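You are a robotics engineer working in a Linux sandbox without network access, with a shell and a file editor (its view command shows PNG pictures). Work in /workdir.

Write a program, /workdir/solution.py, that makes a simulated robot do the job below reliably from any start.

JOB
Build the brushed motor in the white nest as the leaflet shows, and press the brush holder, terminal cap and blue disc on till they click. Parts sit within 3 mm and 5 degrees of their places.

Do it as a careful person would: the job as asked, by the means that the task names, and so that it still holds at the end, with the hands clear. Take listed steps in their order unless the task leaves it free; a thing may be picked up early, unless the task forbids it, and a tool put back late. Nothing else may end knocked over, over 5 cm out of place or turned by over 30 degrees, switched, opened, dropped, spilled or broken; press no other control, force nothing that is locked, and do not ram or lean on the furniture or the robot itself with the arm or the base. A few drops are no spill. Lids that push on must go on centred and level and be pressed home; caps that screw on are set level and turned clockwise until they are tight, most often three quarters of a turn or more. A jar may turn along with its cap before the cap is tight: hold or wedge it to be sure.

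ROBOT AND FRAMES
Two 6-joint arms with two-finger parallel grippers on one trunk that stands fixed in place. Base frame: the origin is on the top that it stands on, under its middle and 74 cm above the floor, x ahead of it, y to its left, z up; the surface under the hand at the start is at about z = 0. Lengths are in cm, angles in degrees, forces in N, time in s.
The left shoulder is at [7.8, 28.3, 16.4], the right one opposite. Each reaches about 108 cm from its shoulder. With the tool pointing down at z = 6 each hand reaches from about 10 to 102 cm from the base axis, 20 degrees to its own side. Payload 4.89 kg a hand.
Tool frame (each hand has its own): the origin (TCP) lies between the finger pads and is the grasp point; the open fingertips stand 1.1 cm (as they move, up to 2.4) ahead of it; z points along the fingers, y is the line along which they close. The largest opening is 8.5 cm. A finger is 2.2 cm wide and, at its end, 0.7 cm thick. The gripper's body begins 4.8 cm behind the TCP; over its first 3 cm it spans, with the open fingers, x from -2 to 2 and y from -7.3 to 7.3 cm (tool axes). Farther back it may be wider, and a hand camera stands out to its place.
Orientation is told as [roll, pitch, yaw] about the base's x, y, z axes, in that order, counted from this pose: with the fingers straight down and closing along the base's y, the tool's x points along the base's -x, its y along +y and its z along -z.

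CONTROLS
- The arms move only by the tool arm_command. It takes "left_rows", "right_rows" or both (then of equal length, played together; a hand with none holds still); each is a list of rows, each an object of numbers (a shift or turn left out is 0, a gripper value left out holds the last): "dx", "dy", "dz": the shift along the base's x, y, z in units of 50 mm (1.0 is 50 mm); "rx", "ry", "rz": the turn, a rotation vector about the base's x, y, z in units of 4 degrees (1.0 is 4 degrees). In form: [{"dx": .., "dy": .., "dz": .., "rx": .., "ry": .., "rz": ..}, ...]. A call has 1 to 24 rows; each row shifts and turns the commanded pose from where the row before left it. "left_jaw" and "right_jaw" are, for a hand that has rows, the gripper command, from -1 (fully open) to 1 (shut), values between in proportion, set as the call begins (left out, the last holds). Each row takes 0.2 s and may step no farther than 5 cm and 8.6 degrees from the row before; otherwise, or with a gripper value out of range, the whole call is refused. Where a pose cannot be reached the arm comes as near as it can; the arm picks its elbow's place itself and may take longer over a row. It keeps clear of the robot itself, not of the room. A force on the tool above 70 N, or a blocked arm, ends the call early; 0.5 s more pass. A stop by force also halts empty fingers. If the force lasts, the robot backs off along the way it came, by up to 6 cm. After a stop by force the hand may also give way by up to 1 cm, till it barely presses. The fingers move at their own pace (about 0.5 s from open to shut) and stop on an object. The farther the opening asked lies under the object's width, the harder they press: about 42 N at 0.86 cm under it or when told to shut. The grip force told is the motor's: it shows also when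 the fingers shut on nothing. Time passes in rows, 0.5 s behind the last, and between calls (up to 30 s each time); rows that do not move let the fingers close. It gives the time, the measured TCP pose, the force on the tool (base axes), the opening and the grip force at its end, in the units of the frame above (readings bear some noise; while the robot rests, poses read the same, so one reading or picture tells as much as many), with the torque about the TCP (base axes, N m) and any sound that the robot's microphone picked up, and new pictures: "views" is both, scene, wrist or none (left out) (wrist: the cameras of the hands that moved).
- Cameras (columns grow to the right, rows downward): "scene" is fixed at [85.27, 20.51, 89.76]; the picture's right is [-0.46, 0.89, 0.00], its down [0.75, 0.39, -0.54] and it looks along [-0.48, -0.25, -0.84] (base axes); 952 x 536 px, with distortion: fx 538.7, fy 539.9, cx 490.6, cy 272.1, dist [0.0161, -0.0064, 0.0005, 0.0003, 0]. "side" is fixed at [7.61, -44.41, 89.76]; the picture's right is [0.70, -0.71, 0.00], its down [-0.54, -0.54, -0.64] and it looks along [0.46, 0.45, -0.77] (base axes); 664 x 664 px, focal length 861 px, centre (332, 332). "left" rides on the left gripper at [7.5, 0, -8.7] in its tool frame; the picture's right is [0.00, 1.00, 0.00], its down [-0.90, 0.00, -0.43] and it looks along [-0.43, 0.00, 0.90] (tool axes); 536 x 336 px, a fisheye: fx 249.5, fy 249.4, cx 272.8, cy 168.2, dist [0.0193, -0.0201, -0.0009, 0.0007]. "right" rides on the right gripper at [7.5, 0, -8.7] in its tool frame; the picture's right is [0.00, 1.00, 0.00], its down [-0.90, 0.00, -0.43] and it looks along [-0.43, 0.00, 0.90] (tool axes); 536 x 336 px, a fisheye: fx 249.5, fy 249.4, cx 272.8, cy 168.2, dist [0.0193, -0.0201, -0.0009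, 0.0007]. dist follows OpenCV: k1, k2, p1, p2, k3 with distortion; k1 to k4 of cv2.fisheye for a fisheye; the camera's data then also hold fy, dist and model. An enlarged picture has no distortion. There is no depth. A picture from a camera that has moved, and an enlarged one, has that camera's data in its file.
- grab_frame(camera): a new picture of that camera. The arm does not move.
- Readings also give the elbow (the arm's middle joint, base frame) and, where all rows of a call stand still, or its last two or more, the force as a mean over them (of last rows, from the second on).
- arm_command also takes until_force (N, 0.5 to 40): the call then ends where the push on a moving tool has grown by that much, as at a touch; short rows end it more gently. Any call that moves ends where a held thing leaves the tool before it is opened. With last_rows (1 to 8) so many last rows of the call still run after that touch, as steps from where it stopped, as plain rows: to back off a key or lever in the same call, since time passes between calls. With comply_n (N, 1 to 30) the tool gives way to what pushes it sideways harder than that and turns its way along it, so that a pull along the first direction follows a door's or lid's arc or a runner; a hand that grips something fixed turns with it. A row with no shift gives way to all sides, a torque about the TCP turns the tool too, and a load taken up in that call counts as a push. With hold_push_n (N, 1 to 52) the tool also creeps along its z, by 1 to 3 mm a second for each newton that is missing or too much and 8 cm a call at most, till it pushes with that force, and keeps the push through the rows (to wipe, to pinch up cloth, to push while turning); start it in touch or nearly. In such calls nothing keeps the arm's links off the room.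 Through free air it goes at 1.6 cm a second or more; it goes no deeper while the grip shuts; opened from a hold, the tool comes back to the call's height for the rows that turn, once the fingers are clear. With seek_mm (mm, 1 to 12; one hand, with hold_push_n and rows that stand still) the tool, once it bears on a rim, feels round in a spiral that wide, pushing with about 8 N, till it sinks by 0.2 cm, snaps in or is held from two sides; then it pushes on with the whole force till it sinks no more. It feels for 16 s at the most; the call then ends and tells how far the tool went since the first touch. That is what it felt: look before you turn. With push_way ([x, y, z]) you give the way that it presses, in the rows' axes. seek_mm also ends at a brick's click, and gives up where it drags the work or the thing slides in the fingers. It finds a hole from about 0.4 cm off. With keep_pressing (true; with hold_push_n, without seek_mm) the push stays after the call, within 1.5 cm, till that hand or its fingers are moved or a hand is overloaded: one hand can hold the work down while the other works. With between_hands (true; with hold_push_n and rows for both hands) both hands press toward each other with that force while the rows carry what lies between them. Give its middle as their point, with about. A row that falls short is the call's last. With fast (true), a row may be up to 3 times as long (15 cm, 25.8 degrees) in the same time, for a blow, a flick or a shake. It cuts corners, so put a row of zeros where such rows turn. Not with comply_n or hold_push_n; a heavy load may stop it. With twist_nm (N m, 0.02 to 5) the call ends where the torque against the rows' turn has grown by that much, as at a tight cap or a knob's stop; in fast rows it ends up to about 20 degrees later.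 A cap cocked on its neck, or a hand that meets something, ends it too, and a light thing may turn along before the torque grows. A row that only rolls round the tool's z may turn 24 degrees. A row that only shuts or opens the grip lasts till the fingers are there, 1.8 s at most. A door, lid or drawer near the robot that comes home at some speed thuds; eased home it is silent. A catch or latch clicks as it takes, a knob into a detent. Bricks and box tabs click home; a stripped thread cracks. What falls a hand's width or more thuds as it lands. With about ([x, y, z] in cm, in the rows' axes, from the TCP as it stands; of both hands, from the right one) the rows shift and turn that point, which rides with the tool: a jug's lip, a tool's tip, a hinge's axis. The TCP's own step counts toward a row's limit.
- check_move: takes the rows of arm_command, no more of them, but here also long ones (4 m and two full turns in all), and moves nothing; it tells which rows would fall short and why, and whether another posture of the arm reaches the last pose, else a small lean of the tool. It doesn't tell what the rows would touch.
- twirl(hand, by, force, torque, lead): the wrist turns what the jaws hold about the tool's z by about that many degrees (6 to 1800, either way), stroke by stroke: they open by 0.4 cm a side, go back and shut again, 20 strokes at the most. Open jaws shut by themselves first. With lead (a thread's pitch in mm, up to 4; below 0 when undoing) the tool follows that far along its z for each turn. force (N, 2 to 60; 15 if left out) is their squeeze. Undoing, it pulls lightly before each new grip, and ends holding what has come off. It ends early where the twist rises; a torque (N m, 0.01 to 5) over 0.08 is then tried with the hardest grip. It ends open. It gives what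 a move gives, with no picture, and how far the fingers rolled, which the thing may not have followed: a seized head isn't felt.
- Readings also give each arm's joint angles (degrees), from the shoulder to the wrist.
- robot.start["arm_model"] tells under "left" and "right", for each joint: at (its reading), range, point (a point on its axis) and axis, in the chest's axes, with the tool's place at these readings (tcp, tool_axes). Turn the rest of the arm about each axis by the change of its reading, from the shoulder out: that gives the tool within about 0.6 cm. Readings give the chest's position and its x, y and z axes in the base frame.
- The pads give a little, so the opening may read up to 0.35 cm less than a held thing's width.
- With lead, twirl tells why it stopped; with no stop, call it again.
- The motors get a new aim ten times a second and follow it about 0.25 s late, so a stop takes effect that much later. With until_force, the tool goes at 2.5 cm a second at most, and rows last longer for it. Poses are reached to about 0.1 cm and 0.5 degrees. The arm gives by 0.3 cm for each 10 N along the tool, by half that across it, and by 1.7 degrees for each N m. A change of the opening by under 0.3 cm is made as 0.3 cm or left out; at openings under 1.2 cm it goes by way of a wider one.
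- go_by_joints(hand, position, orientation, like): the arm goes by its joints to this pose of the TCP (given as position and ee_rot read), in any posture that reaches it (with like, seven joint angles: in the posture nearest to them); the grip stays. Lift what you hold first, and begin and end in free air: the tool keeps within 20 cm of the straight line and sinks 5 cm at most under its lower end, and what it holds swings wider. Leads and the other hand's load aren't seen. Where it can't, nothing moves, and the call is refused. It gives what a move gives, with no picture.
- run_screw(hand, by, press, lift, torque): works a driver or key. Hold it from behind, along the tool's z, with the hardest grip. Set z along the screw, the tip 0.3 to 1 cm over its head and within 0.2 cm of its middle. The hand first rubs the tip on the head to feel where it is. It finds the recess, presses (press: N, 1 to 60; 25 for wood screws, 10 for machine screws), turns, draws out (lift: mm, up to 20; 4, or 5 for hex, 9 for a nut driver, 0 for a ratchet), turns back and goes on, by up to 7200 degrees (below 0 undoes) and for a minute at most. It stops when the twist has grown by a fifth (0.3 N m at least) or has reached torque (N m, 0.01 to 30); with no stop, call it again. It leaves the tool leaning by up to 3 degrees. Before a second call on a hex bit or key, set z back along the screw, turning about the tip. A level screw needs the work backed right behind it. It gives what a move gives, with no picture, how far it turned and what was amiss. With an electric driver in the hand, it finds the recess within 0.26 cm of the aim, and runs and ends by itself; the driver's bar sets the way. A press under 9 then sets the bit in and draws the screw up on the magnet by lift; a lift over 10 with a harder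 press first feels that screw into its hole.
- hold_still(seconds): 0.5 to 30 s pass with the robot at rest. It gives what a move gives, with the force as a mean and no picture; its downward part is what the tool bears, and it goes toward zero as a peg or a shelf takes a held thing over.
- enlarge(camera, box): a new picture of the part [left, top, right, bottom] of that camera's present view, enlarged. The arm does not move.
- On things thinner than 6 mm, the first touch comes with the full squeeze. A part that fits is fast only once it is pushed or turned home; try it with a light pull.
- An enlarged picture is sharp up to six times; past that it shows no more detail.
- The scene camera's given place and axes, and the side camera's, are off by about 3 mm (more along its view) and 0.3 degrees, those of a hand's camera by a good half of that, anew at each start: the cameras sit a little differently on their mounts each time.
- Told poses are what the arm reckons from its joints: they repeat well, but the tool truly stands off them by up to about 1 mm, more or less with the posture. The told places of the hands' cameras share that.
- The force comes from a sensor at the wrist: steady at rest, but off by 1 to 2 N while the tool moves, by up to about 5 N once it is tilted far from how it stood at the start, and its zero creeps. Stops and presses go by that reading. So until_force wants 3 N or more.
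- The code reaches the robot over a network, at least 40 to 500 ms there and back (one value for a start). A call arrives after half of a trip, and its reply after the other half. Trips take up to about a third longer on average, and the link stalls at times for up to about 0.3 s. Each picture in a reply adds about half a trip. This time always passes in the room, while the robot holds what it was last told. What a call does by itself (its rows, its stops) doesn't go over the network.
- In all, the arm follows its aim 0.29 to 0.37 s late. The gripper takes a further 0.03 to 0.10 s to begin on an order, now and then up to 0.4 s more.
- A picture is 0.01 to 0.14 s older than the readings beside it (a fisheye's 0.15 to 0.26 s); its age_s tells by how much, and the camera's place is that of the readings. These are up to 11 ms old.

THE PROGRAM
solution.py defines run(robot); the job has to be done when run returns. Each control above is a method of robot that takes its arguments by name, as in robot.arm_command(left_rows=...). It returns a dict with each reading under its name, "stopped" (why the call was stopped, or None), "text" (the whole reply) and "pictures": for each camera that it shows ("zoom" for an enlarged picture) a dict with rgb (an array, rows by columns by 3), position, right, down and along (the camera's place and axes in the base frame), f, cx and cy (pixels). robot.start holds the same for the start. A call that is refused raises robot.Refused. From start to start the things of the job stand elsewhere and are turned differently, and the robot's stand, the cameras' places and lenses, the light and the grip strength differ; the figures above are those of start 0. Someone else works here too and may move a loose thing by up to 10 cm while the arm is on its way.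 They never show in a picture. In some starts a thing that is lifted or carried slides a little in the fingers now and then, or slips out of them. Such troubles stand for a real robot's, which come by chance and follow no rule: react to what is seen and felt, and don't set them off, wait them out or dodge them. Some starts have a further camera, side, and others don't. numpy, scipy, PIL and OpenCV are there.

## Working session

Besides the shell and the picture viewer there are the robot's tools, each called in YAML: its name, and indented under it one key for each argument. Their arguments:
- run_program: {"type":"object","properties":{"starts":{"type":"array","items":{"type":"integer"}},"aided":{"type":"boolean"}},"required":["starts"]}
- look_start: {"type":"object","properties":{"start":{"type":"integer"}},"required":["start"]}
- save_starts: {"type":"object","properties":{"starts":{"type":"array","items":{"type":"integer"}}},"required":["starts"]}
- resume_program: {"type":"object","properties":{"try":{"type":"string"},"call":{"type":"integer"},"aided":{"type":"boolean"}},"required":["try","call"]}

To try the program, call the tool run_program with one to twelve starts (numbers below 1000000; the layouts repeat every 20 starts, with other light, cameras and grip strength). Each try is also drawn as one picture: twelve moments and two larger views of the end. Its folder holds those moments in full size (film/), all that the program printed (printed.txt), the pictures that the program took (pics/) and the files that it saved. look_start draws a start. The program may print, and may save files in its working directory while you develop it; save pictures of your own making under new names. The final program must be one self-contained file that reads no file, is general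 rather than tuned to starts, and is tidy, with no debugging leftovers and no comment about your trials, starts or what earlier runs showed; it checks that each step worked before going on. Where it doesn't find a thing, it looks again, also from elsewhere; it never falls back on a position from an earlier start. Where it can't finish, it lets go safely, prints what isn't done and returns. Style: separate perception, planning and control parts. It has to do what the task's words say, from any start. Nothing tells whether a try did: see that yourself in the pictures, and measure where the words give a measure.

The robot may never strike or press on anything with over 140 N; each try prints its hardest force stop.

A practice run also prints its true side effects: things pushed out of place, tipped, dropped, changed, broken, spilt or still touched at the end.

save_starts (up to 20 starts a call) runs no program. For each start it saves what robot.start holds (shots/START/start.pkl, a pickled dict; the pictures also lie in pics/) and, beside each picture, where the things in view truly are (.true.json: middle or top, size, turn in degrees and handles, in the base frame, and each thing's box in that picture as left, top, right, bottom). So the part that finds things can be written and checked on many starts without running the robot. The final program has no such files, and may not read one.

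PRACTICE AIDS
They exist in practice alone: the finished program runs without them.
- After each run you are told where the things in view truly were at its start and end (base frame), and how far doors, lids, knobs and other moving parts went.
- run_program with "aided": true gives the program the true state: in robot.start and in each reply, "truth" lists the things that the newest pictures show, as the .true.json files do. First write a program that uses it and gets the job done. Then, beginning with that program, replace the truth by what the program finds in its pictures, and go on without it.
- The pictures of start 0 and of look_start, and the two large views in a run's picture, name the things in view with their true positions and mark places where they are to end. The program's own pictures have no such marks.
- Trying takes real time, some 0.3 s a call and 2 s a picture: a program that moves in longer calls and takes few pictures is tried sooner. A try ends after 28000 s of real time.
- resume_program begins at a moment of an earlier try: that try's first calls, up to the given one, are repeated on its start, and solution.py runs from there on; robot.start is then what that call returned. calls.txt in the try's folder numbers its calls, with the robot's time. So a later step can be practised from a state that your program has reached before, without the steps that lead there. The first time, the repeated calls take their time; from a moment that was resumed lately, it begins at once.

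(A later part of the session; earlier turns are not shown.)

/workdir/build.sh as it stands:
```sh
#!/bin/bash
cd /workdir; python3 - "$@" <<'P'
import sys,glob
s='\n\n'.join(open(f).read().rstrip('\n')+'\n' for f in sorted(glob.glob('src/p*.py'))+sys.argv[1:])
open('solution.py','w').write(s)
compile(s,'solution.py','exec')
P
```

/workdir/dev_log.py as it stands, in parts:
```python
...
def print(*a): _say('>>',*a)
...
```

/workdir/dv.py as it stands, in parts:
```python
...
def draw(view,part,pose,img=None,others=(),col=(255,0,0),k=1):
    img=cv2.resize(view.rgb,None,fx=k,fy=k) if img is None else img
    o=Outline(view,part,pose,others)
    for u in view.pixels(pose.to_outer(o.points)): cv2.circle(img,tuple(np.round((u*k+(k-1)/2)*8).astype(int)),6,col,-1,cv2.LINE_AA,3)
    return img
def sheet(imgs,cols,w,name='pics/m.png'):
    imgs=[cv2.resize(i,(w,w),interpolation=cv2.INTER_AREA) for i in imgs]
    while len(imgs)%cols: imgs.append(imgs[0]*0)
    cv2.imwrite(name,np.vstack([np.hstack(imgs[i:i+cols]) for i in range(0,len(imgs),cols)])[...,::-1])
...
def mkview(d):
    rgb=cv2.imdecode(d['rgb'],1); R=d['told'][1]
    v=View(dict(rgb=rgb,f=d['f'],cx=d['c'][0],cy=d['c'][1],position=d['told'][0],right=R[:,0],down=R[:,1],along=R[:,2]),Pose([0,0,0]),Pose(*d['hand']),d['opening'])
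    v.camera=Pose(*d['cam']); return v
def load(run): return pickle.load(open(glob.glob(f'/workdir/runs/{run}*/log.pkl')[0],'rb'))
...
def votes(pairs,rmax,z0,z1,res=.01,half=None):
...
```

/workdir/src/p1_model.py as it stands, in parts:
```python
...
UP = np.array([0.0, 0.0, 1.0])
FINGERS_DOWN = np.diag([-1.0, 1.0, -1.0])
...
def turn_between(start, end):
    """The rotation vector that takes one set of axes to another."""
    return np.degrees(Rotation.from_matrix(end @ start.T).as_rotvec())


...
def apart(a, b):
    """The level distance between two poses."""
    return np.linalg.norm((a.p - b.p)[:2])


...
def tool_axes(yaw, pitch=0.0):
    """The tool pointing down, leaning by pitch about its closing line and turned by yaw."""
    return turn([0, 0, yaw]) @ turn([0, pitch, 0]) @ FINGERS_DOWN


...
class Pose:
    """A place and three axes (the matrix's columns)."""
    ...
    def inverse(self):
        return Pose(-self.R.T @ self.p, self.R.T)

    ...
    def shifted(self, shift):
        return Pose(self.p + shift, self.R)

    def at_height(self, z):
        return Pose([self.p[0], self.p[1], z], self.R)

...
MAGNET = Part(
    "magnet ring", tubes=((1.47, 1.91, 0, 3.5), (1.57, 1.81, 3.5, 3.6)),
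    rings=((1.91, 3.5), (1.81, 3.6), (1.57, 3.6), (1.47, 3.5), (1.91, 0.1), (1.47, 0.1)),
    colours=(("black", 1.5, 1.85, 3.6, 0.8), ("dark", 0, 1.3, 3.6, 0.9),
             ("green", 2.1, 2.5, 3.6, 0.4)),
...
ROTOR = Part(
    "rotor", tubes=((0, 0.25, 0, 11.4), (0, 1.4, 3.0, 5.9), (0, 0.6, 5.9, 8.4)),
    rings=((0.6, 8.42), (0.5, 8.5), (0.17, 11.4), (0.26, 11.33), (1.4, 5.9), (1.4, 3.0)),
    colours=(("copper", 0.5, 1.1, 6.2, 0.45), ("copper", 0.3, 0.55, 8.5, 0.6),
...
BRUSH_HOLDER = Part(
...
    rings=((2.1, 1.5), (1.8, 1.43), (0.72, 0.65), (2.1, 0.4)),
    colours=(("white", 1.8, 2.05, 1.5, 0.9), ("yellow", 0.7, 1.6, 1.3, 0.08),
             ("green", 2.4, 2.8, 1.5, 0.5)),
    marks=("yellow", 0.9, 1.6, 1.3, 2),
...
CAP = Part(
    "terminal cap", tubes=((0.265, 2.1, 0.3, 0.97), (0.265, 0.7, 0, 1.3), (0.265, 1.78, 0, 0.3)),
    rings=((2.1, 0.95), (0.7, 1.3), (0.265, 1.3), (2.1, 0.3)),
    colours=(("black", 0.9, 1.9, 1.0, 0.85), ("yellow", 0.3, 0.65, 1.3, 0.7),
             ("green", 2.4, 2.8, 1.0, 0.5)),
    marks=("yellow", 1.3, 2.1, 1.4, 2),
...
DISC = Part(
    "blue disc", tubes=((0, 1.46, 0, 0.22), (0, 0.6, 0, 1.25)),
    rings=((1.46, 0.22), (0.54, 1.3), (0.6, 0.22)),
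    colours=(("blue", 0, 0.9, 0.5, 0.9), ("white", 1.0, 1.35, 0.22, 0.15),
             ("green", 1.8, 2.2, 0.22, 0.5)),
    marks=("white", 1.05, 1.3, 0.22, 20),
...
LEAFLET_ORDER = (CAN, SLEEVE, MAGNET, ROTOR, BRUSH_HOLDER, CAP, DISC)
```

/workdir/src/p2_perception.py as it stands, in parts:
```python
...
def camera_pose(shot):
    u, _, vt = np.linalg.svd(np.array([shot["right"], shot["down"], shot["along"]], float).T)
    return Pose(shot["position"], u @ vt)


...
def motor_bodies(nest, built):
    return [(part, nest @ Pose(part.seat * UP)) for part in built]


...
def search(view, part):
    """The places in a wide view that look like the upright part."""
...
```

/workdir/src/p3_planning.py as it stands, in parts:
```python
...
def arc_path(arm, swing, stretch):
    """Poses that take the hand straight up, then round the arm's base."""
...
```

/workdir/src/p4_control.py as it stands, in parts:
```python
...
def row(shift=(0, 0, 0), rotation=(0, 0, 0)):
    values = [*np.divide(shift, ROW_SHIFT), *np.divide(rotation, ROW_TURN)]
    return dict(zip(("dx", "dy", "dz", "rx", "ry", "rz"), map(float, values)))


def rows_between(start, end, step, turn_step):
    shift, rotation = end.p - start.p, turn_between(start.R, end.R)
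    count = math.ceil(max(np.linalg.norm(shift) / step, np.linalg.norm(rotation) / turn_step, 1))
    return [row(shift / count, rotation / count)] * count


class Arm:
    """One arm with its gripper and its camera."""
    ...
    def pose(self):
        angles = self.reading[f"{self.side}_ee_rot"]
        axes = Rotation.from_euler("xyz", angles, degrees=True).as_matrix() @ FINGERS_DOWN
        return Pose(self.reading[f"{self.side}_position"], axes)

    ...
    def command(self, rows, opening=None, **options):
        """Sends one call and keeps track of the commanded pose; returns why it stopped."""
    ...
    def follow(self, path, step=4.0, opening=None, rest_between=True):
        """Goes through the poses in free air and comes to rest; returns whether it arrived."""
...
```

View /workdir/pics/m.png

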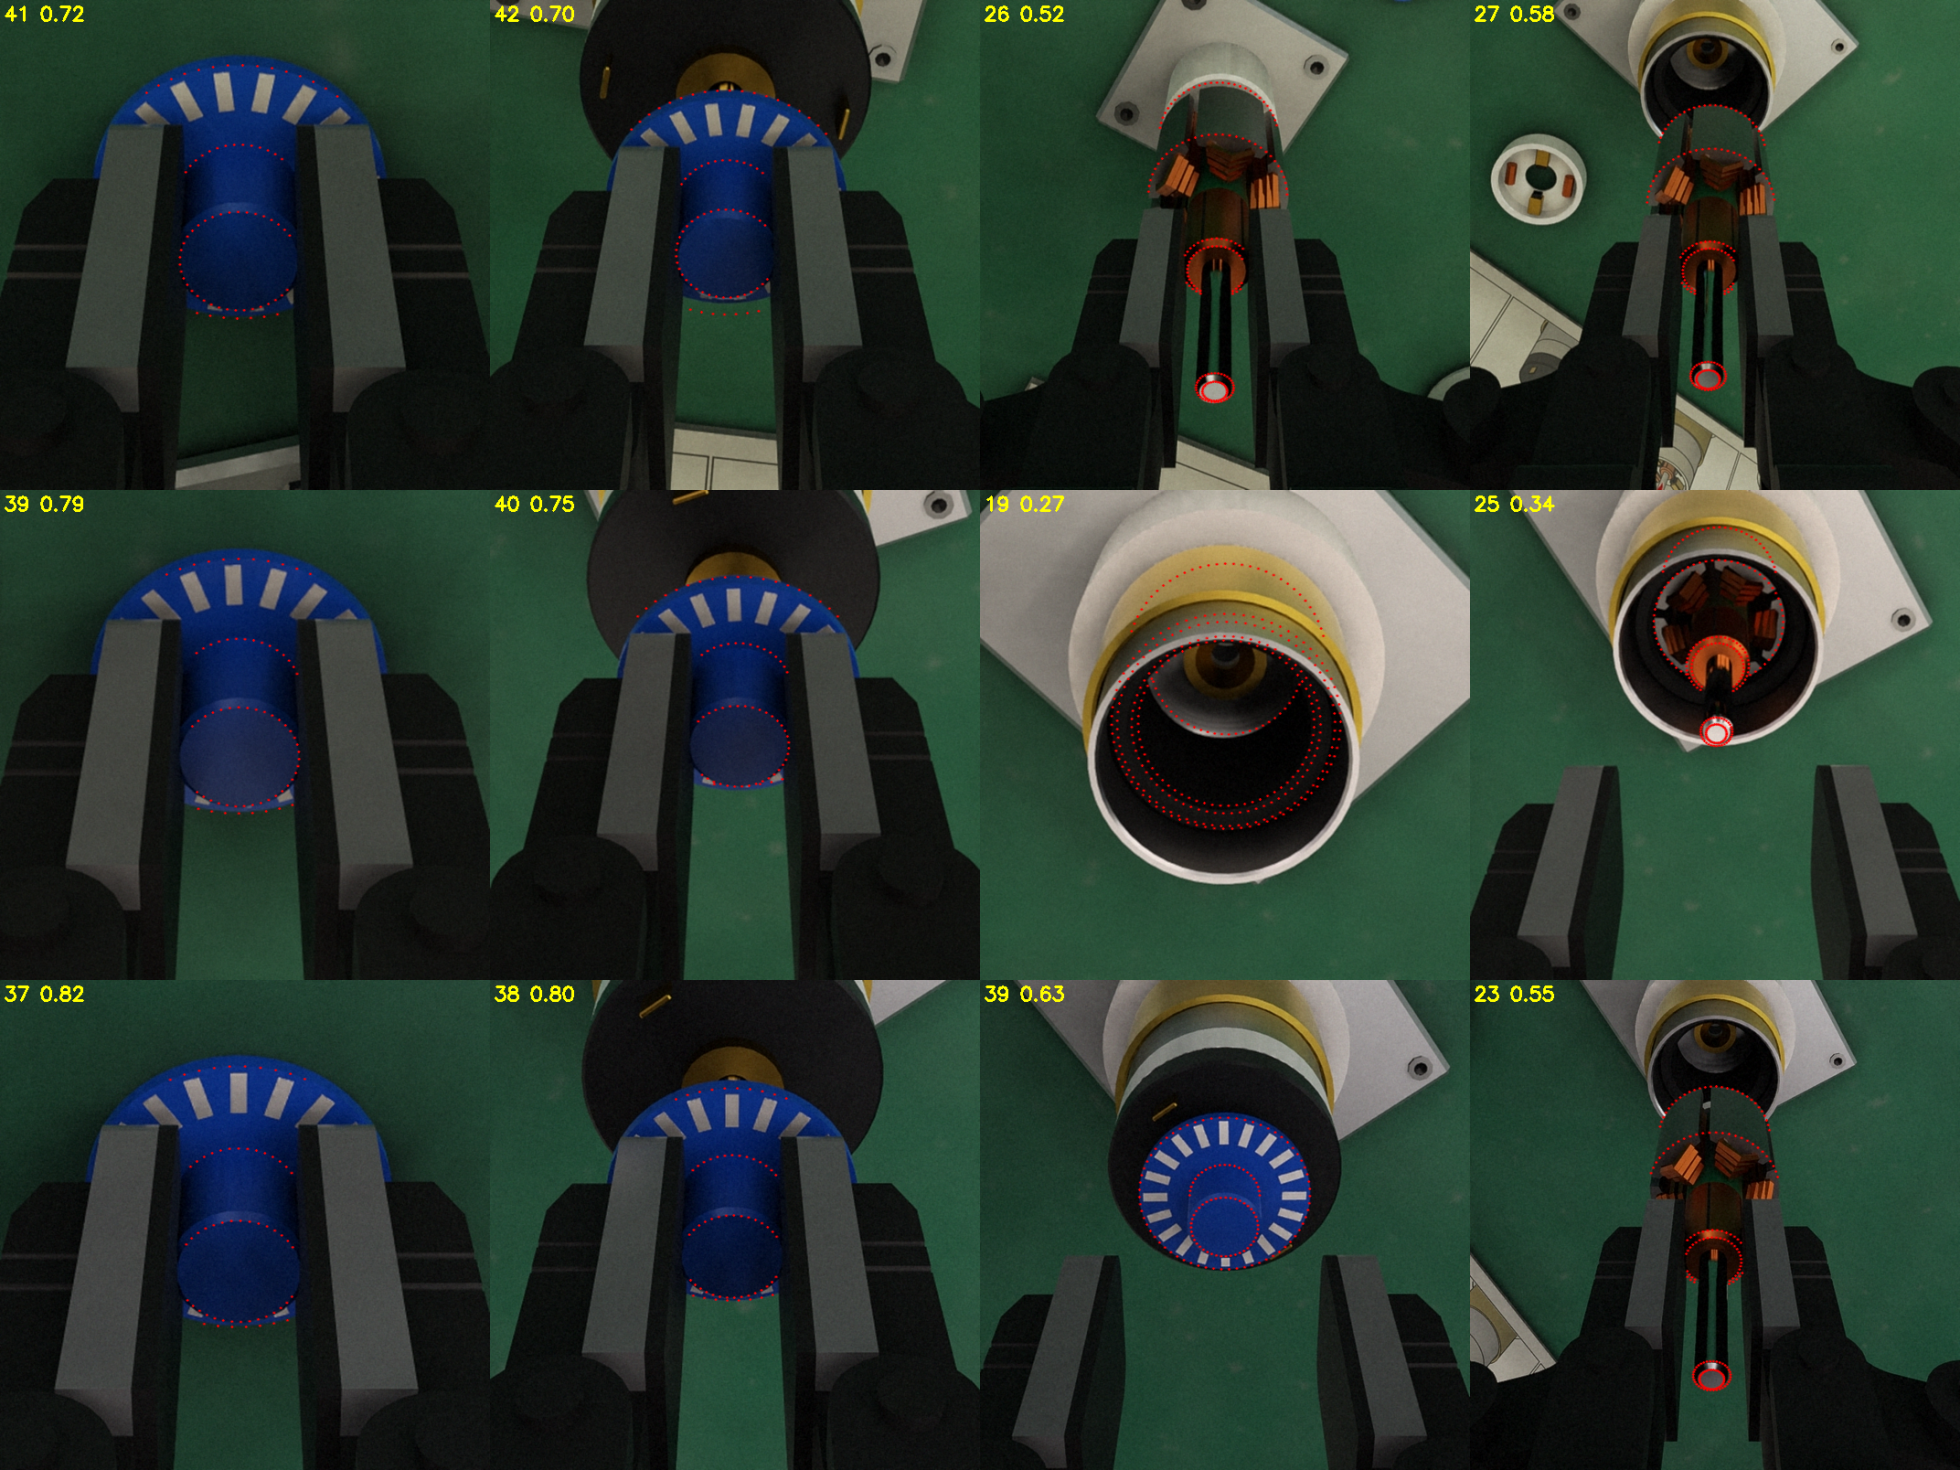

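```bash
cd /workdir && cat > t2.py <<'E'
from dv import *
Ls=[load(f'013_start{s}') for s in (0,1,2)]
def pairs(part,kinds=('measure_standing',),minsup=.45,gripped=None):
    return [(mkview(e['view']),Pose(*e['pose'])) for L in Ls for e in L if e.get('part')==part.name and e['kind'] in kinds and e['support']>minsup and (gripped or e['view']['opening']>part.grip_width+.5)]
P=pairs(DISC); print(len(P))
print('disc',votes(P,1.7,-.2,.5)[0]); print('disc near',votes(P,1.7,-.2,.5,half=60)[0]); print('hub',votes(P,.8,1,1.5)[0][:4],votes(P,.8,1,1.5,half=60)[0][:4])
P=pairs(ROTOR,gripped=True); a=votes(P,1.7,2,3.6,half=54); print('stack bottom',a[0][:4]); print('stack top',votes(P,1.7,5.5,6.3,half=90)[0][:4]); print('comm',votes(P,.8,8.2,8.8,half=90)[0][:4],'tip',votes(P,.4,11.1,11.6)[0][:3])
P=pairs(CAP); print('cap',votes(P,2.3,.7,1.2)[0][:4],votes(P,1,1,1.5)[0][:5],votes(P,2.3,0,.6,half=60)[0][:3])
P=pairs(BRUSH_HOLDER); print('brush bottom',votes(P,2.3,0,.8,half=60)[0][:3])
P=pairs(MAGNET); print('magnet bottom',votes(P,2.3,-.2,.4,half=60)[0][:3])
L=Ls[1]; n=Pose([21.99,14.91,0]); ims=[]
for i,k in ((14,1),(19,2),(25,3)):
    v=mkview(L[i]['view']); ims.append(draw(v,LEAFLET_ORDER[k],n@Pose(LEAFLET_ORDER[k].seat*UP),others=motor_bodies(n,LEAFLET_ORDER[:k]),k=2)[200:900,200:900])
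sheet(ims,3,660)
E
python3 t2.py
```

```text
6
disc [(1.45, 0.21, 0.83), (1.48, 0.13, 0.79), (0.96, 0.21, 0.45), (0.61, 0.26, 0.27), (0.91, 0.44, 0.25), (0.65, 0.36, 0.24), (0.63, 0.49, 0.22), (0.79, 0.49, 0.19)]
disc near [(1.44, -0.03, 0.84), (1.47, 0.26, 0.77), (0.95, 0.2, 0.5), (0.93, 0.13, 0.5), (0.59, 0.18, 0.34), (1.0, 0.48, 0.32), (0.3, 0.08, 0.3), (0.38, 0.43, 0.3)]
hub [(0.6, 1.25, 0.58), (0.54, 1.31, 0.58), (0.63, 1.46, 0.32), (0.62, 1.01, 0.31)] [(0.59, 1.22, 0.62), (0.53, 1.3, 0.45), (0.64, 1.49, 0.41), (0.47, 1.0, 0.4)]
stack bottom [(1.27, 2.45, 0.88), (1.41, 3.27, 0.87), (1.4, 3.23, 0.87), (1.39, 3.19, 0.87)]
stack top [(1.42, 5.95, 0.65), (0.49, 6.29, 0.62), (0.61, 6.23, 0.6), (1.19, 5.95, 0.59)]
comm [(0.58, 8.35, 0.78), (0.25, 8.48, 0.72), (0.5, 8.53, 0.68), (0.12, 8.8, 0.56)] tip [(0.18, 11.43, 0.78), (0.25, 11.33, 0.77), (0.14, 11.1, 0.43)]
cap [(2.1, 0.95, 0.75), (0.74, 1.19, 0.7), (0.24, 1.19, 0.67), (2.17, 0.7, 0.4)] [(0.27, 1.31, 0.94), (0.7, 1.31, 0.92), (0.13, 1.24, 0.18), (0.91, 1.43, 0.16), (0.95, 1.49, 0.15)] [(2.09, 0.2, 0.67), (0.53, 0.59, 0.56), (0.46, 0.11, 0.49)]
brush bottom [(2.1, 0.39, 0.94), (0.76, 0.79, 0.8), (1.53, 0.14, 0.53)]
magnet bottom [(1.91, 0.11, 0.83), (1.9, 0.06, 0.83), (0.77, 0.4, 0.31)]
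```

View /workdir/pics/m.png

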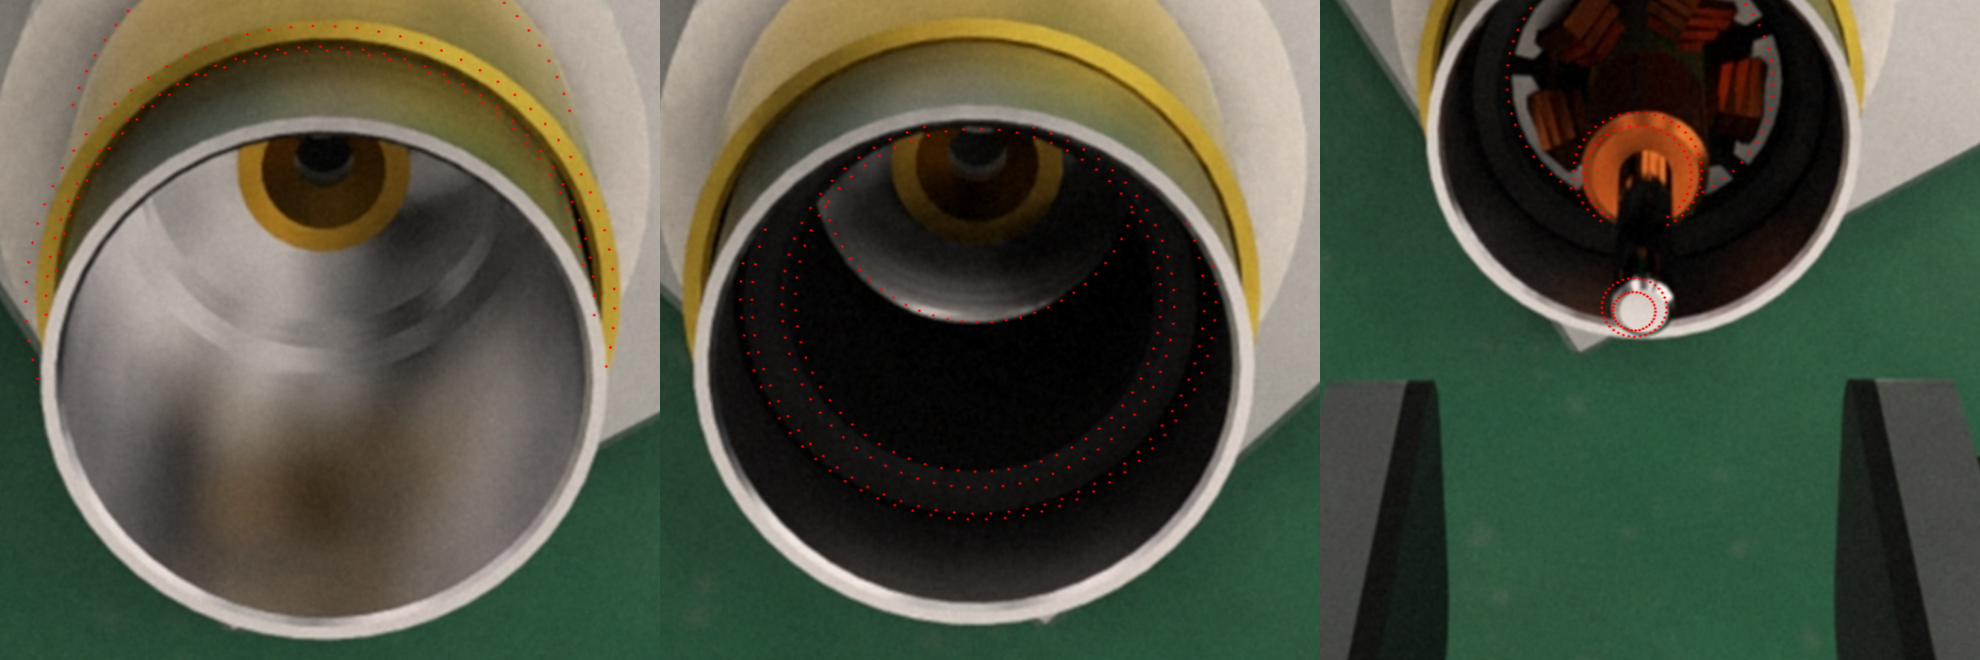

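```bash
cd /workdir && cat > dev_x.py <<'E'
def run(robot):
    L,R=Arm(robot,'left'),Arm(robot,'right'); rng=np.random.default_rng(0)
    L.follow(arc_path(L,140,52),4.8,rest_between=False); R.follow([R.aim.at_height(36)]); R.follow([Pose([22,15,36],tool_axes(0))])
    for mode in ('A','B','C'):
        out=[]
        for k in range(8):
            g=Pose([22,15,20]+rng.normal(size=3)*.1,tool_axes(rng.uniform(-30,30)))
            R.follow([g.shifted([*rng.normal(size=2)*4,1.2]),g.shifted(1.2*UP)]); e=[apart(R.pose,g)]
            for i in range(4):
                goal=g.shifted((.9-.3*i)*UP) if mode!='C' else g.at_height(R.pose.p[2])
                if mode=='B': goal=Pose(R.pose.p+(goal.p-R.pose.p)*[.7,.7,1],R.pose.R)
                R.command(rows_between(R.pose,goal,1.5,3)+[row()]*2); e.append(apart(R.pose,g))
            R.command([row([0,0,-.25])]*(4 if mode!='C' else 6),until_force=8); e.append(apart(R.pose,g)); out.append(e)
        print(mode,np.round(np.sqrt(np.mean(np.square(out),0)),3),np.round(np.max(out,0),3))
E
./build.sh dev_x.py
```

```text
(no output)
```

run_program:
  starts: [1]
  aided: true

```text
start 1: the program ran to its end; ended at 234 s after 148 calls; force stops 0; side effects: none; picture: runs/014_start1/film.png
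truly, at the start (base frame, cm): large motor can middle [29.6, 18.9, 3.0], turned -96.0 degrees; flux sleeve middle [2.3, 19.4, 1.6], turned 63.0 degrees; ferrite magnet ring middle [19.2, 3.9, 1.8], turned -146.0 degrees; large wound rotor middle [27.0, 1.0, 6.3], turned -90.0 degrees; brush holder middle [11.0, -4.1, 0.8], turned 175.0 degrees; terminal cap middle [24.2, -7.8, 0.8], turned -169.0 degrees; speed sensor disc middle [32.5, 11.5, 0.7], turned -118.0 degrees; leaflet middle [49.9, 7.2, 13.3], turned -84.0 degrees; parts bin middle [55.5, 63.0, 3.0], turned -93.0 degrees
truly, at the end (base frame, cm): large motor can middle [29.6, 18.9, 3.0], turned -96.0 degrees; flux sleeve middle [2.3, 19.4, 1.6], turned 63.0 degrees; ferrite magnet ring middle [19.2, 3.9, 1.8], turned -146.0 degrees; large wound rotor middle [27.0, 1.0, 6.3], turned -90.0 degrees; brush holder middle [11.0, -4.1, 0.8], turned 175.0 degrees; terminal cap middle [24.2, -7.8, 0.8], turned -169.0 degrees; speed sensor disc middle [32.5, 11.5, 0.7], turned -118.0 degrees; leaflet middle [49.9, 7.2, 13.3], turned -84.0 degrees
A [0.055 0.072 0.067 0.066 0.067 0.066] [0.08  0.096 0.09  0.093 0.102 0.086]
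B [0.053 0.063 0.055 0.045 0.059 0.05 ] [0.074 0.1   0.09  0.078 0.104 0.072]
C [0.056 0.07  0.066 0.07  0.059 0.065] [0.082 0.102 0.084 0.104 0.084 0.099]
```

```bash
cd /workdir && cat > t2.py <<'E'
from dv import *
import re
for s in range(4):
    d=pickle.load(open(f'shots/{s}/start.pkl','rb'))
    for h in ('left','right'):
        P=Pose(d[h+'_position'],Rotation.from_euler('xyz',d[h+'_ee_rot'],degrees=True).as_matrix()@FINGERS_DOWN); c=P.inverse()@camera_pose(d['pictures'][h]); print(c.p,turn_between(np.eye(3),c.R),end=' | ')
    print()
for s in (0,1):
    L=load(f'013_start{s}'); lines=open(f'runs/013_start{s}/log.txt').read().splitlines()
    for a,b in zip(lines,lines[1:]):
        if a.startswith('   t') and b.startswith('#') and 'standing' in b:
            p=np.array(re.search(r'\[(.*?)\]',a).group(1).split(),float); print(L[int(b[1:].split()[0])]['view']['hand'][0]-p,end=' ')
    print()
E
python3 t2.py
```

```text
[ 7.475  0.073 -8.723] [-19.937 -19.978  88.486] | [ 7.56  0.04 -8.77] [-19.954 -19.95   88.496] | 
[ 7.56  0.   -8.71] [-20.084 -20.01   88.289] | [ 7.49 -0.07 -8.81] [-20.056 -19.978  88.293] | 
[ 7.54 -0.07 -8.72] [-20.025 -20.011  88.484] | [ 7.44 -0.03 -8.8 ] [-20.025 -20.053  88.45 ] | 
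[ 7.47  -0.023 -8.72 ] [-19.963 -19.835  88.404] | [ 7.49  0.03 -8.8 ] [-20.006 -19.849  88.397] | 
[-0.052  0.118  0.043] [0.006 0.085 0.025] [0.026 0.072 0.004] [0.016 0.051 0.01 ] Traceback (most recent call last):
  File "/workdir/t2.py", line 12, in <module>
    p=np.array(re.search(r'\[(.*?)\]',a).group(1).split(),float); print(L[int(b[1:].split()[0])]['view']['hand'][0]-p,end=' ')
               ^^^^^^^^^^^^^^^^^^^^^^^^^^^^^^^
AttributeError: 'NoneType' object has no attribute 'group'
```

```bash
cd /workdir && cat > dev_x.py <<'E'
def run(robot):
    np.set_printoptions(precision=3,suppress=True,linewidth=200)
    L,R=Arm(robot,'left'),Arm(robot,'right'); rng=np.random.default_rng(0)
    L.follow(arc_path(L,140,52),4.8,rest_between=False); R.follow([R.aim.at_height(36)]); R.follow([Pose([22,15,36],tool_axes(0))]); R.follow([Pose([22,15,22],tool_axes(0))])
    cot=Pose([7.5,0,-8.75],R.camera_on_tool.R); cmd=np.zeros(3); D=[]; E=[]
    def mv(d,**o):
        nonlocal cmd
        cmd=cmd+d; n=max(1,math.ceil(np.linalg.norm(d)/(.25 if o else 3))); R.command([row(np.array(d)/n)]*n+([] if o else [row()]),**o)
        h=camera_pose(robot.enlarge(camera='right',box=[200,100,240,140])['pictures']['zoom'])@cot.inverse()
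        D.append(R.pose.p-h.p); E.append([*(h.p-cmd-[22,15,22]),*turn_between(tool_axes(0),h.R)]); print(np.round(d,2),np.array(E[-1]),D[-1])
    for d in ([0,0,0],[5,0,0],[-5,0,0],[0,5,0],[0,-5,0],[0,0,-1],[0,.03,0],[0,.03,0],[0,.03,0],[0,.03,0],[.03,0,0],[.03,0,0],[.03,0,0],[-.05,-.05,0],[-.05,-.05,-.3],[0,0,3]): mv(np.array(d,float))
    mv(np.array([0,0,-2.]),until_force=8); mv(np.array([0,0,-2.]),until_force=8)
    print(np.mean(D,0),np.std(D,0))
E
./build.sh dev_x.py; cat > t2.py <<'E'
from dv import *
for h in ('left','right'):
    C=[]
    for s in range(20):
        d=pickle.load(open(f'shots/{s}/start.pkl','rb'))
        P=Pose(d[h+'_position'],Rotation.from_euler('xyz',d[h+'_ee_rot'],degrees=True).as_matrix()@FINGERS_DOWN); c=P.inverse()@camera_pose(d['pictures'][h]); C.append([*c.p,*turn_between(np.eye(3),c.R)])
    print(np.mean(C,0),np.std(C,0))
E
python3 t2.py
```

```text
[  7.514   0.004  -8.727 -20.001 -19.99   88.399] [0.057 0.051 0.015 0.054 0.057 0.057]
[  7.516   0.002  -8.791 -19.999 -19.994  88.396] [0.051 0.057 0.018 0.061 0.062 0.055]
```

run_program:
  starts: [1]
  aided: true

```text
start 1: the program ran to its end; ended at 39 s after 41 calls; force stops 0; side effects: none; picture: runs/015_start1/film.png
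truly, at the start (base frame, cm): large motor can middle [29.6, 18.9, 3.0], turned -96.0 degrees; flux sleeve middle [2.3, 19.4, 1.6], turned 63.0 degrees; ferrite magnet ring middle [19.2, 3.9, 1.8], turned -146.0 degrees; large wound rotor middle [27.0, 1.0, 6.3], turned -90.0 degrees; brush holder middle [11.0, -4.1, 0.8], turned 175.0 degrees; terminal cap middle [24.2, -7.8, 0.8], turned -169.0 degrees; speed sensor disc middle [32.5, 11.5, 0.7], turned -118.0 degrees; leaflet middle [49.9, 7.2, 13.3], turned -84.0 degrees; parts bin middle [55.5, 63.0, 3.0], turned -93.0 degrees
truly, at the end (base frame, cm): large motor can middle [29.6, 18.9, 3.0], turned -96.0 degrees; flux sleeve middle [2.3, 19.4, 1.6], turned 63.0 degrees; ferrite magnet ring middle [19.2, 3.9, 1.8], turned -146.0 degrees; large wound rotor middle [27.0, 1.0, 6.3], turned -90.0 degrees; brush holder middle [11.0, -4.1, 0.8], turned 175.0 degrees; terminal cap middle [24.2, -7.8, 0.8], turned -169.0 degrees; speed sensor disc middle [32.5, 11.5, 0.7], turned -118.0 degrees; leaflet middle [49.9, 7.2, 13.3], turned -84.0 degrees
[0. 0. 0.] [-0.042 -0.041  0.058 -0.011  0.013  0.008] [ 0.022  0.051 -0.058]
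[5. 0. 0.] [ 0.006 -0.081  0.067 -0.019  0.023  0.014] [ 0.024  0.081 -0.047]
[-5.  0.  0.] [-0.03  -0.083  0.06  -0.016 -0.002 -0.004] [ 0.01   0.093 -0.04 ]
[0. 5. 0.] [-0.054 -0.062  0.057 -0.032  0.026  0.022] [ 0.004  0.072 -0.037]
[ 0. -5.  0.] [-0.042 -0.077  0.118  0.026  0.013 -0.007] [ 0.042  0.067 -0.038]
[ 0.  0. -1.] [-0.021 -0.069  0.039 -0.011  0.005  0.022] [ 0.011  0.089 -0.029]
[0.   0.03 0.  ] [-0.021 -0.098  0.049 -0.008  0.005  0.022] [ 0.011  0.088 -0.029]
[0.   0.03 0.  ] [-0.021 -0.128  0.049 -0.008  0.005  0.022] [ 0.011  0.088 -0.029]
[0.   0.03 0.  ] [-0.042 -0.052  0.049 -0.018  0.01   0.002] [ 0.042  0.092 -0.029]
[0.   0.03 0.  ] [-0.042 -0.083  0.059 -0.013  0.01  -0.004] [ 0.042  0.093 -0.039]
[0.03 0.   0.  ] [-0.072 -0.083  0.049 -0.016  0.01  -0.004] [ 0.042  0.093 -0.029]
[0.03 0.   0.  ] [ 0.011 -0.073  0.051 -0.013 -0.008 -0.004] [ 0.009  0.093 -0.031]
[0.03 0.   0.  ] [-0.028 -0.071  0.052 -0.009 -0.013  0.003] [ 0.018  0.091 -0.032]
[-0.05 -0.05  0.  ] [ 0.022 -0.021  0.052 -0.012 -0.013  0.003] [ 0.018  0.091 -0.032]
[-0.05 -0.05 -0.3 ] [-0.034 -0.072  0.047 -0.008  0.026 -0.002] [ 0.034  0.072 -0.027]
[0. 0. 3.] [-0.032 -0.076  0.079 -0.034  0.01  -0.008] [ 0.022  0.066 -0.029]
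[ 0.  0. -2.] [-0.003 -0.051  0.088 -0.02   0.018  0.013] [-0.007  0.091 -0.068]
[ 0.  0. -2.] [-0.052 -0.043  0.118 -0.016  0.013 -0.004] [ 0.052  0.043 -0.058]
[ 0.022  0.081 -0.038] [0.016 0.015 0.012]
```

```bash
cd /workdir && ls && cat build.sh && wc -l src/*.py && cat src/p1_model.py
```

```text
build.sh
dev_log.py
dev_survey.py
dev_x.py
dv.py
geo.py
geo2.py
geo3.py
lib0.py
mont.py
pics
runs
shots
show.py
solution.py
src
start0
t.py
t2.py
vis0.py
#!/bin/bash
cd /workdir; python3 - "$@" <<'P'
import sys,glob
s='\n\n'.join(open(f).read().rstrip('\n')+'\n' for f in sorted(glob.glob('src/p*.py'))+sys.argv[1:])
open('solution.py','w').write(s)
compile(s,'solution.py','exec')
P
  244 src/p1_model.py
  378 src/p2_perception.py
  158 src/p3_planning.py
  139 src/p4_control.py
  245 src/p5_job.py
 1164 total
"""Builds the brushed motor M42 in its nest, in the order of the leaflet.

Lengths are in cm, angles in degrees and forces in N; places are in the base frame.
The file has five parts: model, perception, planning, control and the job itself.
"""
import math
from dataclasses import dataclass, field
from functools import cached_property

import cv2
import numpy as np
from scipy import ndimage
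from scipy.optimize import least_squares
from scipy.spatial.transform import Rotation

# ======================================================================================
# Model: frames, the robot's measures and the parts' measures
# ======================================================================================

UP = np.array([0.0, 0.0, 1.0])
FINGERS_DOWN = np.diag([-1.0, 1.0, -1.0])
SIDES = {"left": 1, "right": -1}
FULL_OPENING = 8.5
FINGER_HALF_WIDTH = 1.1
WRIST_OFFSET = 13.3  # how far the tool stands beside the plane in which an arm folds


def turn(vector):
    """The rotation matrix of a rotation vector in degrees."""
    return Rotation.from_rotvec(np.radians(vector)).as_matrix()


def turn_between(start, end):
    """The rotation vector that takes one set of axes to another."""
    return np.degrees(Rotation.from_matrix(end @ start.T).as_rotvec())


def swing_onto(start, end):
    """The shortest rotation that takes one unit vector to another."""
    normal = np.cross(start, end)
    sine = np.linalg.norm(normal)
    if sine < 1e-9:
        return np.eye(3) if start @ end > 0 else turn([180, 0, 0])
    return turn(normal / sine * math.degrees(math.atan2(sine, start @ end)))


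def unit(vector):
    return vector / np.linalg.norm(vector, axis=-1, keepdims=True)


def apart(a, b):
    """The level distance between two poses."""
    return np.linalg.norm((a.p - b.p)[:2])


def wrap(angle, period=360.0):
    return (angle + period / 2) % period - period / 2


def heading(angle):
    return np.array([math.cos(math.radians(angle)), math.sin(math.radians(angle)), 0.0])


def bearing(vector):
    return math.degrees(math.atan2(vector[1], vector[0]))


def tool_axes(yaw, pitch=0.0):
    """The tool pointing down, leaning by pitch about its closing line and turned by yaw."""
    return turn([0, 0, yaw]) @ turn([0, pitch, 0]) @ FINGERS_DOWN


def tip_reach(opening):
    """How far the fingertips stand ahead of the TCP; they swing on 5.7 cm links."""
    return math.sqrt(5.715 ** 2 - (opening / 2 - 0.5) ** 2) - 3.26


@dataclass
class Pose:
    """A place and three axes (the matrix's columns)."""
    p: np.ndarray
    R: np.ndarray = field(default_factory=lambda: np.eye(3))

    def __post_init__(self):
        self.p = np.array(self.p, float)

    def __matmul__(self, other):
        return Pose(self.p + self.R @ other.p, self.R @ other.R)

    def inverse(self):
        return Pose(-self.R.T @ self.p, self.R.T)

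    def to_outer(self, points):
        return np.asarray(points) @ self.R.T + self.p

    def to_inner(self, points):
        return (np.asarray(points) - self.p) @ self.R

    def shifted(self, shift):
        return Pose(self.p + shift, self.R)

    def at_height(self, z):
        return Pose([self.p[0], self.p[1], z], self.R)

    def toward(self, other, share):
        return Pose(self.p + share * (other.p - self.p),
                    turn(share * turn_between(self.R, other.R)) @ self.R)

    def turned(self, vector):
        return Pose(self.p, turn(vector) @ self.R)

    @property
    def yaw(self):
        """The turn about the vertical, read from the y axis."""
        return bearing(self.R[:, 1]) - 90

    @property
    def tilt(self):
        """The angle between the z axis and the vertical."""
        return math.degrees(math.acos(np.clip(self.R[2, 2], -1, 1)))


def finger_boxes(opening):
    """Boxes around both fingers in the tool's frame, as pairs of opposite corners."""
    gap, tip = opening / 2, tip_reach(opening)
    boxes = np.array([[[-1.1, gap, tip - 3.8], [1.1, gap + 0.75, tip]],
                      [[-1.1, gap + 0.7, tip - 3.8], [1.1, gap + 1.5, tip - 1.0]],
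                      [[-1.5, gap + 0.7, tip - 3.8], [1.5, gap + 2.4, tip - 2.6]],
                      [[-2.0, gap + 0.1, -7.8], [2.0, gap + 3.1, tip - 3.8]]])
    return np.concatenate([boxes, np.sort(boxes * [1, -1, 1], axis=1)])


PALM_BOXES = np.array([[[-2.0, -4.5, -7.8], [2.0, 4.5, -4.8]],
                       [[-4.0, -5.0, -22.0], [4.0, 5.0, -7.8]],
                       [[4.0, -2.5, -13.0], [10.0, 2.5, -7.2]]])  # the last is the camera


@dataclass(frozen=True, eq=False)
class Part:
    """A round thing; heights count from its foot."""
    name: str
    tubes: tuple  # its solid: inner radius, outer radius, bottom, top
    rings: tuple  # its sharp edges: radius, height
    colours: tuple  # seen from above: colour, inner radius, outer radius, height, least share
    plate: tuple = None  # half length, half width and height of a plate under it
    marks: tuple = None  # what tells its turn: colour, inner and outer radius, height, number
    rest: float = 0.0  # height of its foot where it waits on the bench
    seat: float = 0.0  # height of its foot in the finished motor
    entry: float = 0.0  # height of its foot when it meets the motor
    caught: float = 0.0  # once it is less than this over its seat, it has found its way in
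    grip_width: float = 0.0
    grip_height: float = 0.0  # where the fingertips end
    press_opening: float = 0.0  # with which the fingertips bear on its top
    clicks: bool = False

    @property
    def height(self):
        return max(tube[3] for tube in self.tubes)

    @property
    def radius(self):
        return max(tube[1] for tube in self.tubes)

    @cached_property
    def edges(self):
        """Points along the sharp edges, and the edges' directions there."""
        points, directions = [], []
        for radius, height in self.rings:
            angles = np.linspace(0, 2 * np.pi, 30 + int(25 * radius), endpoint=False)
            outward = np.stack([np.cos(angles), np.sin(angles), 0 * angles], axis=1)
            points.append(radius * outward + height * UP)
            directions.append(np.cross(UP, outward))
        for chamfer in ([0.14, 0.14, 0], [0, 0, 0.14]) if self.plate else ():
            for outward in map(heading, (0, 90, 180, 270)):
                along = np.cross(UP, outward)
                side = outward + np.linspace(-0.9, 0.9, 20)[:, None] * along + UP
                points.append(side * np.subtract(self.plate, chamfer))
                directions.append(np.tile(along, (20, 1)))
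        return np.concatenate(points), np.concatenate(directions)

    def distance(self, points):
        """How far points are from the part, its hollows filled; below zero inside."""
        radius, height = np.hypot(points[..., 0], points[..., 1]), points[..., 2]
        gaps = [np.maximum(radius - outer, height - top) for _, outer, _, top in self.tubes]
        if self.plate:
            gaps.append((abs(points) - self.plate).max(axis=-1))
        return np.min(gaps, axis=0)

    def contains(self, points):
        radius, height = np.hypot(points[..., 0], points[..., 1]), points[..., 2]
        return np.any([(radius >= inner) & (radius < outer) & (height > bottom) & (height < top)
                       for inner, outer, bottom, top in self.tubes], axis=0)


NEST = Part(
    "nest", tubes=((0, 3.0, 0, 3.2), (2.15, 3.0, 3.2, 4.32)),
    rings=((3.0, 4.4), (2.21, 4.4), (2.13, 4.32), (0.6, 3.2)), plate=(5.2, 4.2, 1.0),
    colours=(("white", 2.3, 2.9, 4.4, 0.95), ("grey", 3.1, 3.9, 1.0, 0.85),
             ("dark", 0, 0.45, 3.2, 0.5), ("green", 6.7, 7.5, 1.0, 0.4)))
STAND = Part("rotor stand", tubes=((0, 1.4, 0, 3.1), (0, 3.5, 0, 0.5)), rings=(), colours=())
CAN = Part(
    "can", tubes=((1.95, 2.1, 0, 6.0), (0, 2.1, 0, 0.3)), rings=((2.1, 6.0), (2.0, 6.0)),
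    colours=(("metal", 0, 1.8, 6.0, 0.9), ("grey", 1.9, 2.1, 6.0, 0.6),
             ("green", 2.3, 2.6, 6.0, 0.8)),
    seat=3.2, entry=4.4, caught=0.7, grip_width=4.2, grip_height=3.6, press_opening=3.2)
SLEEVE = Part(
    "flux sleeve", tubes=((2.13, 2.35, 0, 3.2),),
    rings=((2.35, 3.2), (2.19, 3.2), (2.13, 3.1), (2.35, 0)),
    colours=(("yellow", 2.15, 2.35, 3.2, 0.6), ("dark", 0, 1.9, 3.2, 0.5)),
    seat=4.4, entry=9.2, caught=4.0, grip_width=4.7, grip_height=0.7, press_opening=4.45)
MAGNET = Part(
    "magnet ring", tubes=((1.47, 1.91, 0, 3.5), (1.57, 1.81, 3.5, 3.6)),
    rings=((1.91, 3.5), (1.81, 3.6), (1.57, 3.6), (1.47, 3.5), (1.91, 0.1), (1.47, 0.1)),
    colours=(("black", 1.5, 1.85, 3.6, 0.8), ("dark", 0, 1.3, 3.6, 0.9),
             ("green", 2.1, 2.5, 3.6, 0.4)),
    seat=4.2, entry=9.2, caught=4.2, grip_width=3.82, grip_height=2.5, press_opening=1.5)
ROTOR = Part(
    "rotor", tubes=((0, 0.25, 0, 11.4), (0, 1.4, 3.0, 5.9), (0, 0.6, 5.9, 8.4)),
    rings=((0.6, 8.42), (0.5, 8.5), (0.17, 11.4), (0.26, 11.33), (1.4, 5.9), (1.4, 3.0)),
    colours=(("copper", 0.5, 1.1, 6.2, 0.45), ("copper", 0.3, 0.55, 8.5, 0.6),
             ("grey", 1.6, 2.3, -0.1, 0.55)),
    rest=0.6, seat=1.5, entry=9.2, caught=1.2, grip_width=1.2, grip_height=7.9)
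BRUSH_HOLDER = Part(
    "brush holder", tubes=((1.8, 2.1, 0.4, 1.5), (0.73, 1.93, 0, 0.65)),
    rings=((2.1, 1.5), (1.8, 1.43), (0.72, 0.65), (2.1, 0.4)),
    colours=(("white", 1.8, 2.05, 1.5, 0.9), ("yellow", 0.7, 1.6, 1.3, 0.08),
             ("green", 2.4, 2.8, 1.5, 0.5)),
    marks=("yellow", 0.9, 1.6, 1.3, 2),
    seat=8.8, entry=12.9, caught=0.28, grip_width=4.2, grip_height=0.55, press_opening=3.0, clicks=True)
CAP = Part(
    "terminal cap", tubes=((0.265, 2.1, 0.3, 0.97), (0.265, 0.7, 0, 1.3), (0.265, 1.78, 0, 0.3)),
    rings=((2.1, 0.95), (0.7, 1.3), (0.265, 1.3), (2.1, 0.3)),
    colours=(("black", 0.9, 1.9, 1.0, 0.85), ("yellow", 0.3, 0.65, 1.3, 0.7),
             ("green", 2.4, 2.8, 1.0, 0.5)),
    marks=("yellow", 1.3, 2.1, 1.4, 2),
    seat=10.1, entry=12.9, caught=0.28, grip_width=4.2, grip_height=0.42, press_opening=1.8, clicks=True)
DISC = Part(
    "blue disc", tubes=((0, 1.46, 0, 0.22), (0, 0.6, 0, 1.25)),
    rings=((1.46, 0.22), (0.54, 1.3), (0.6, 0.22)),
    colours=(("blue", 0, 0.9, 0.5, 0.9), ("white", 1.0, 1.35, 0.22, 0.15),
             ("green", 1.8, 2.2, 0.22, 0.5)),
    marks=("white", 1.05, 1.3, 0.22, 20),
    seat=11.9, entry=12.9, caught=0.6, grip_width=1.2, grip_height=0.4, clicks=True)
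LEAFLET_ORDER = (CAN, SLEEVE, MAGNET, ROTOR, BRUSH_HOLDER, CAP, DISC)
```

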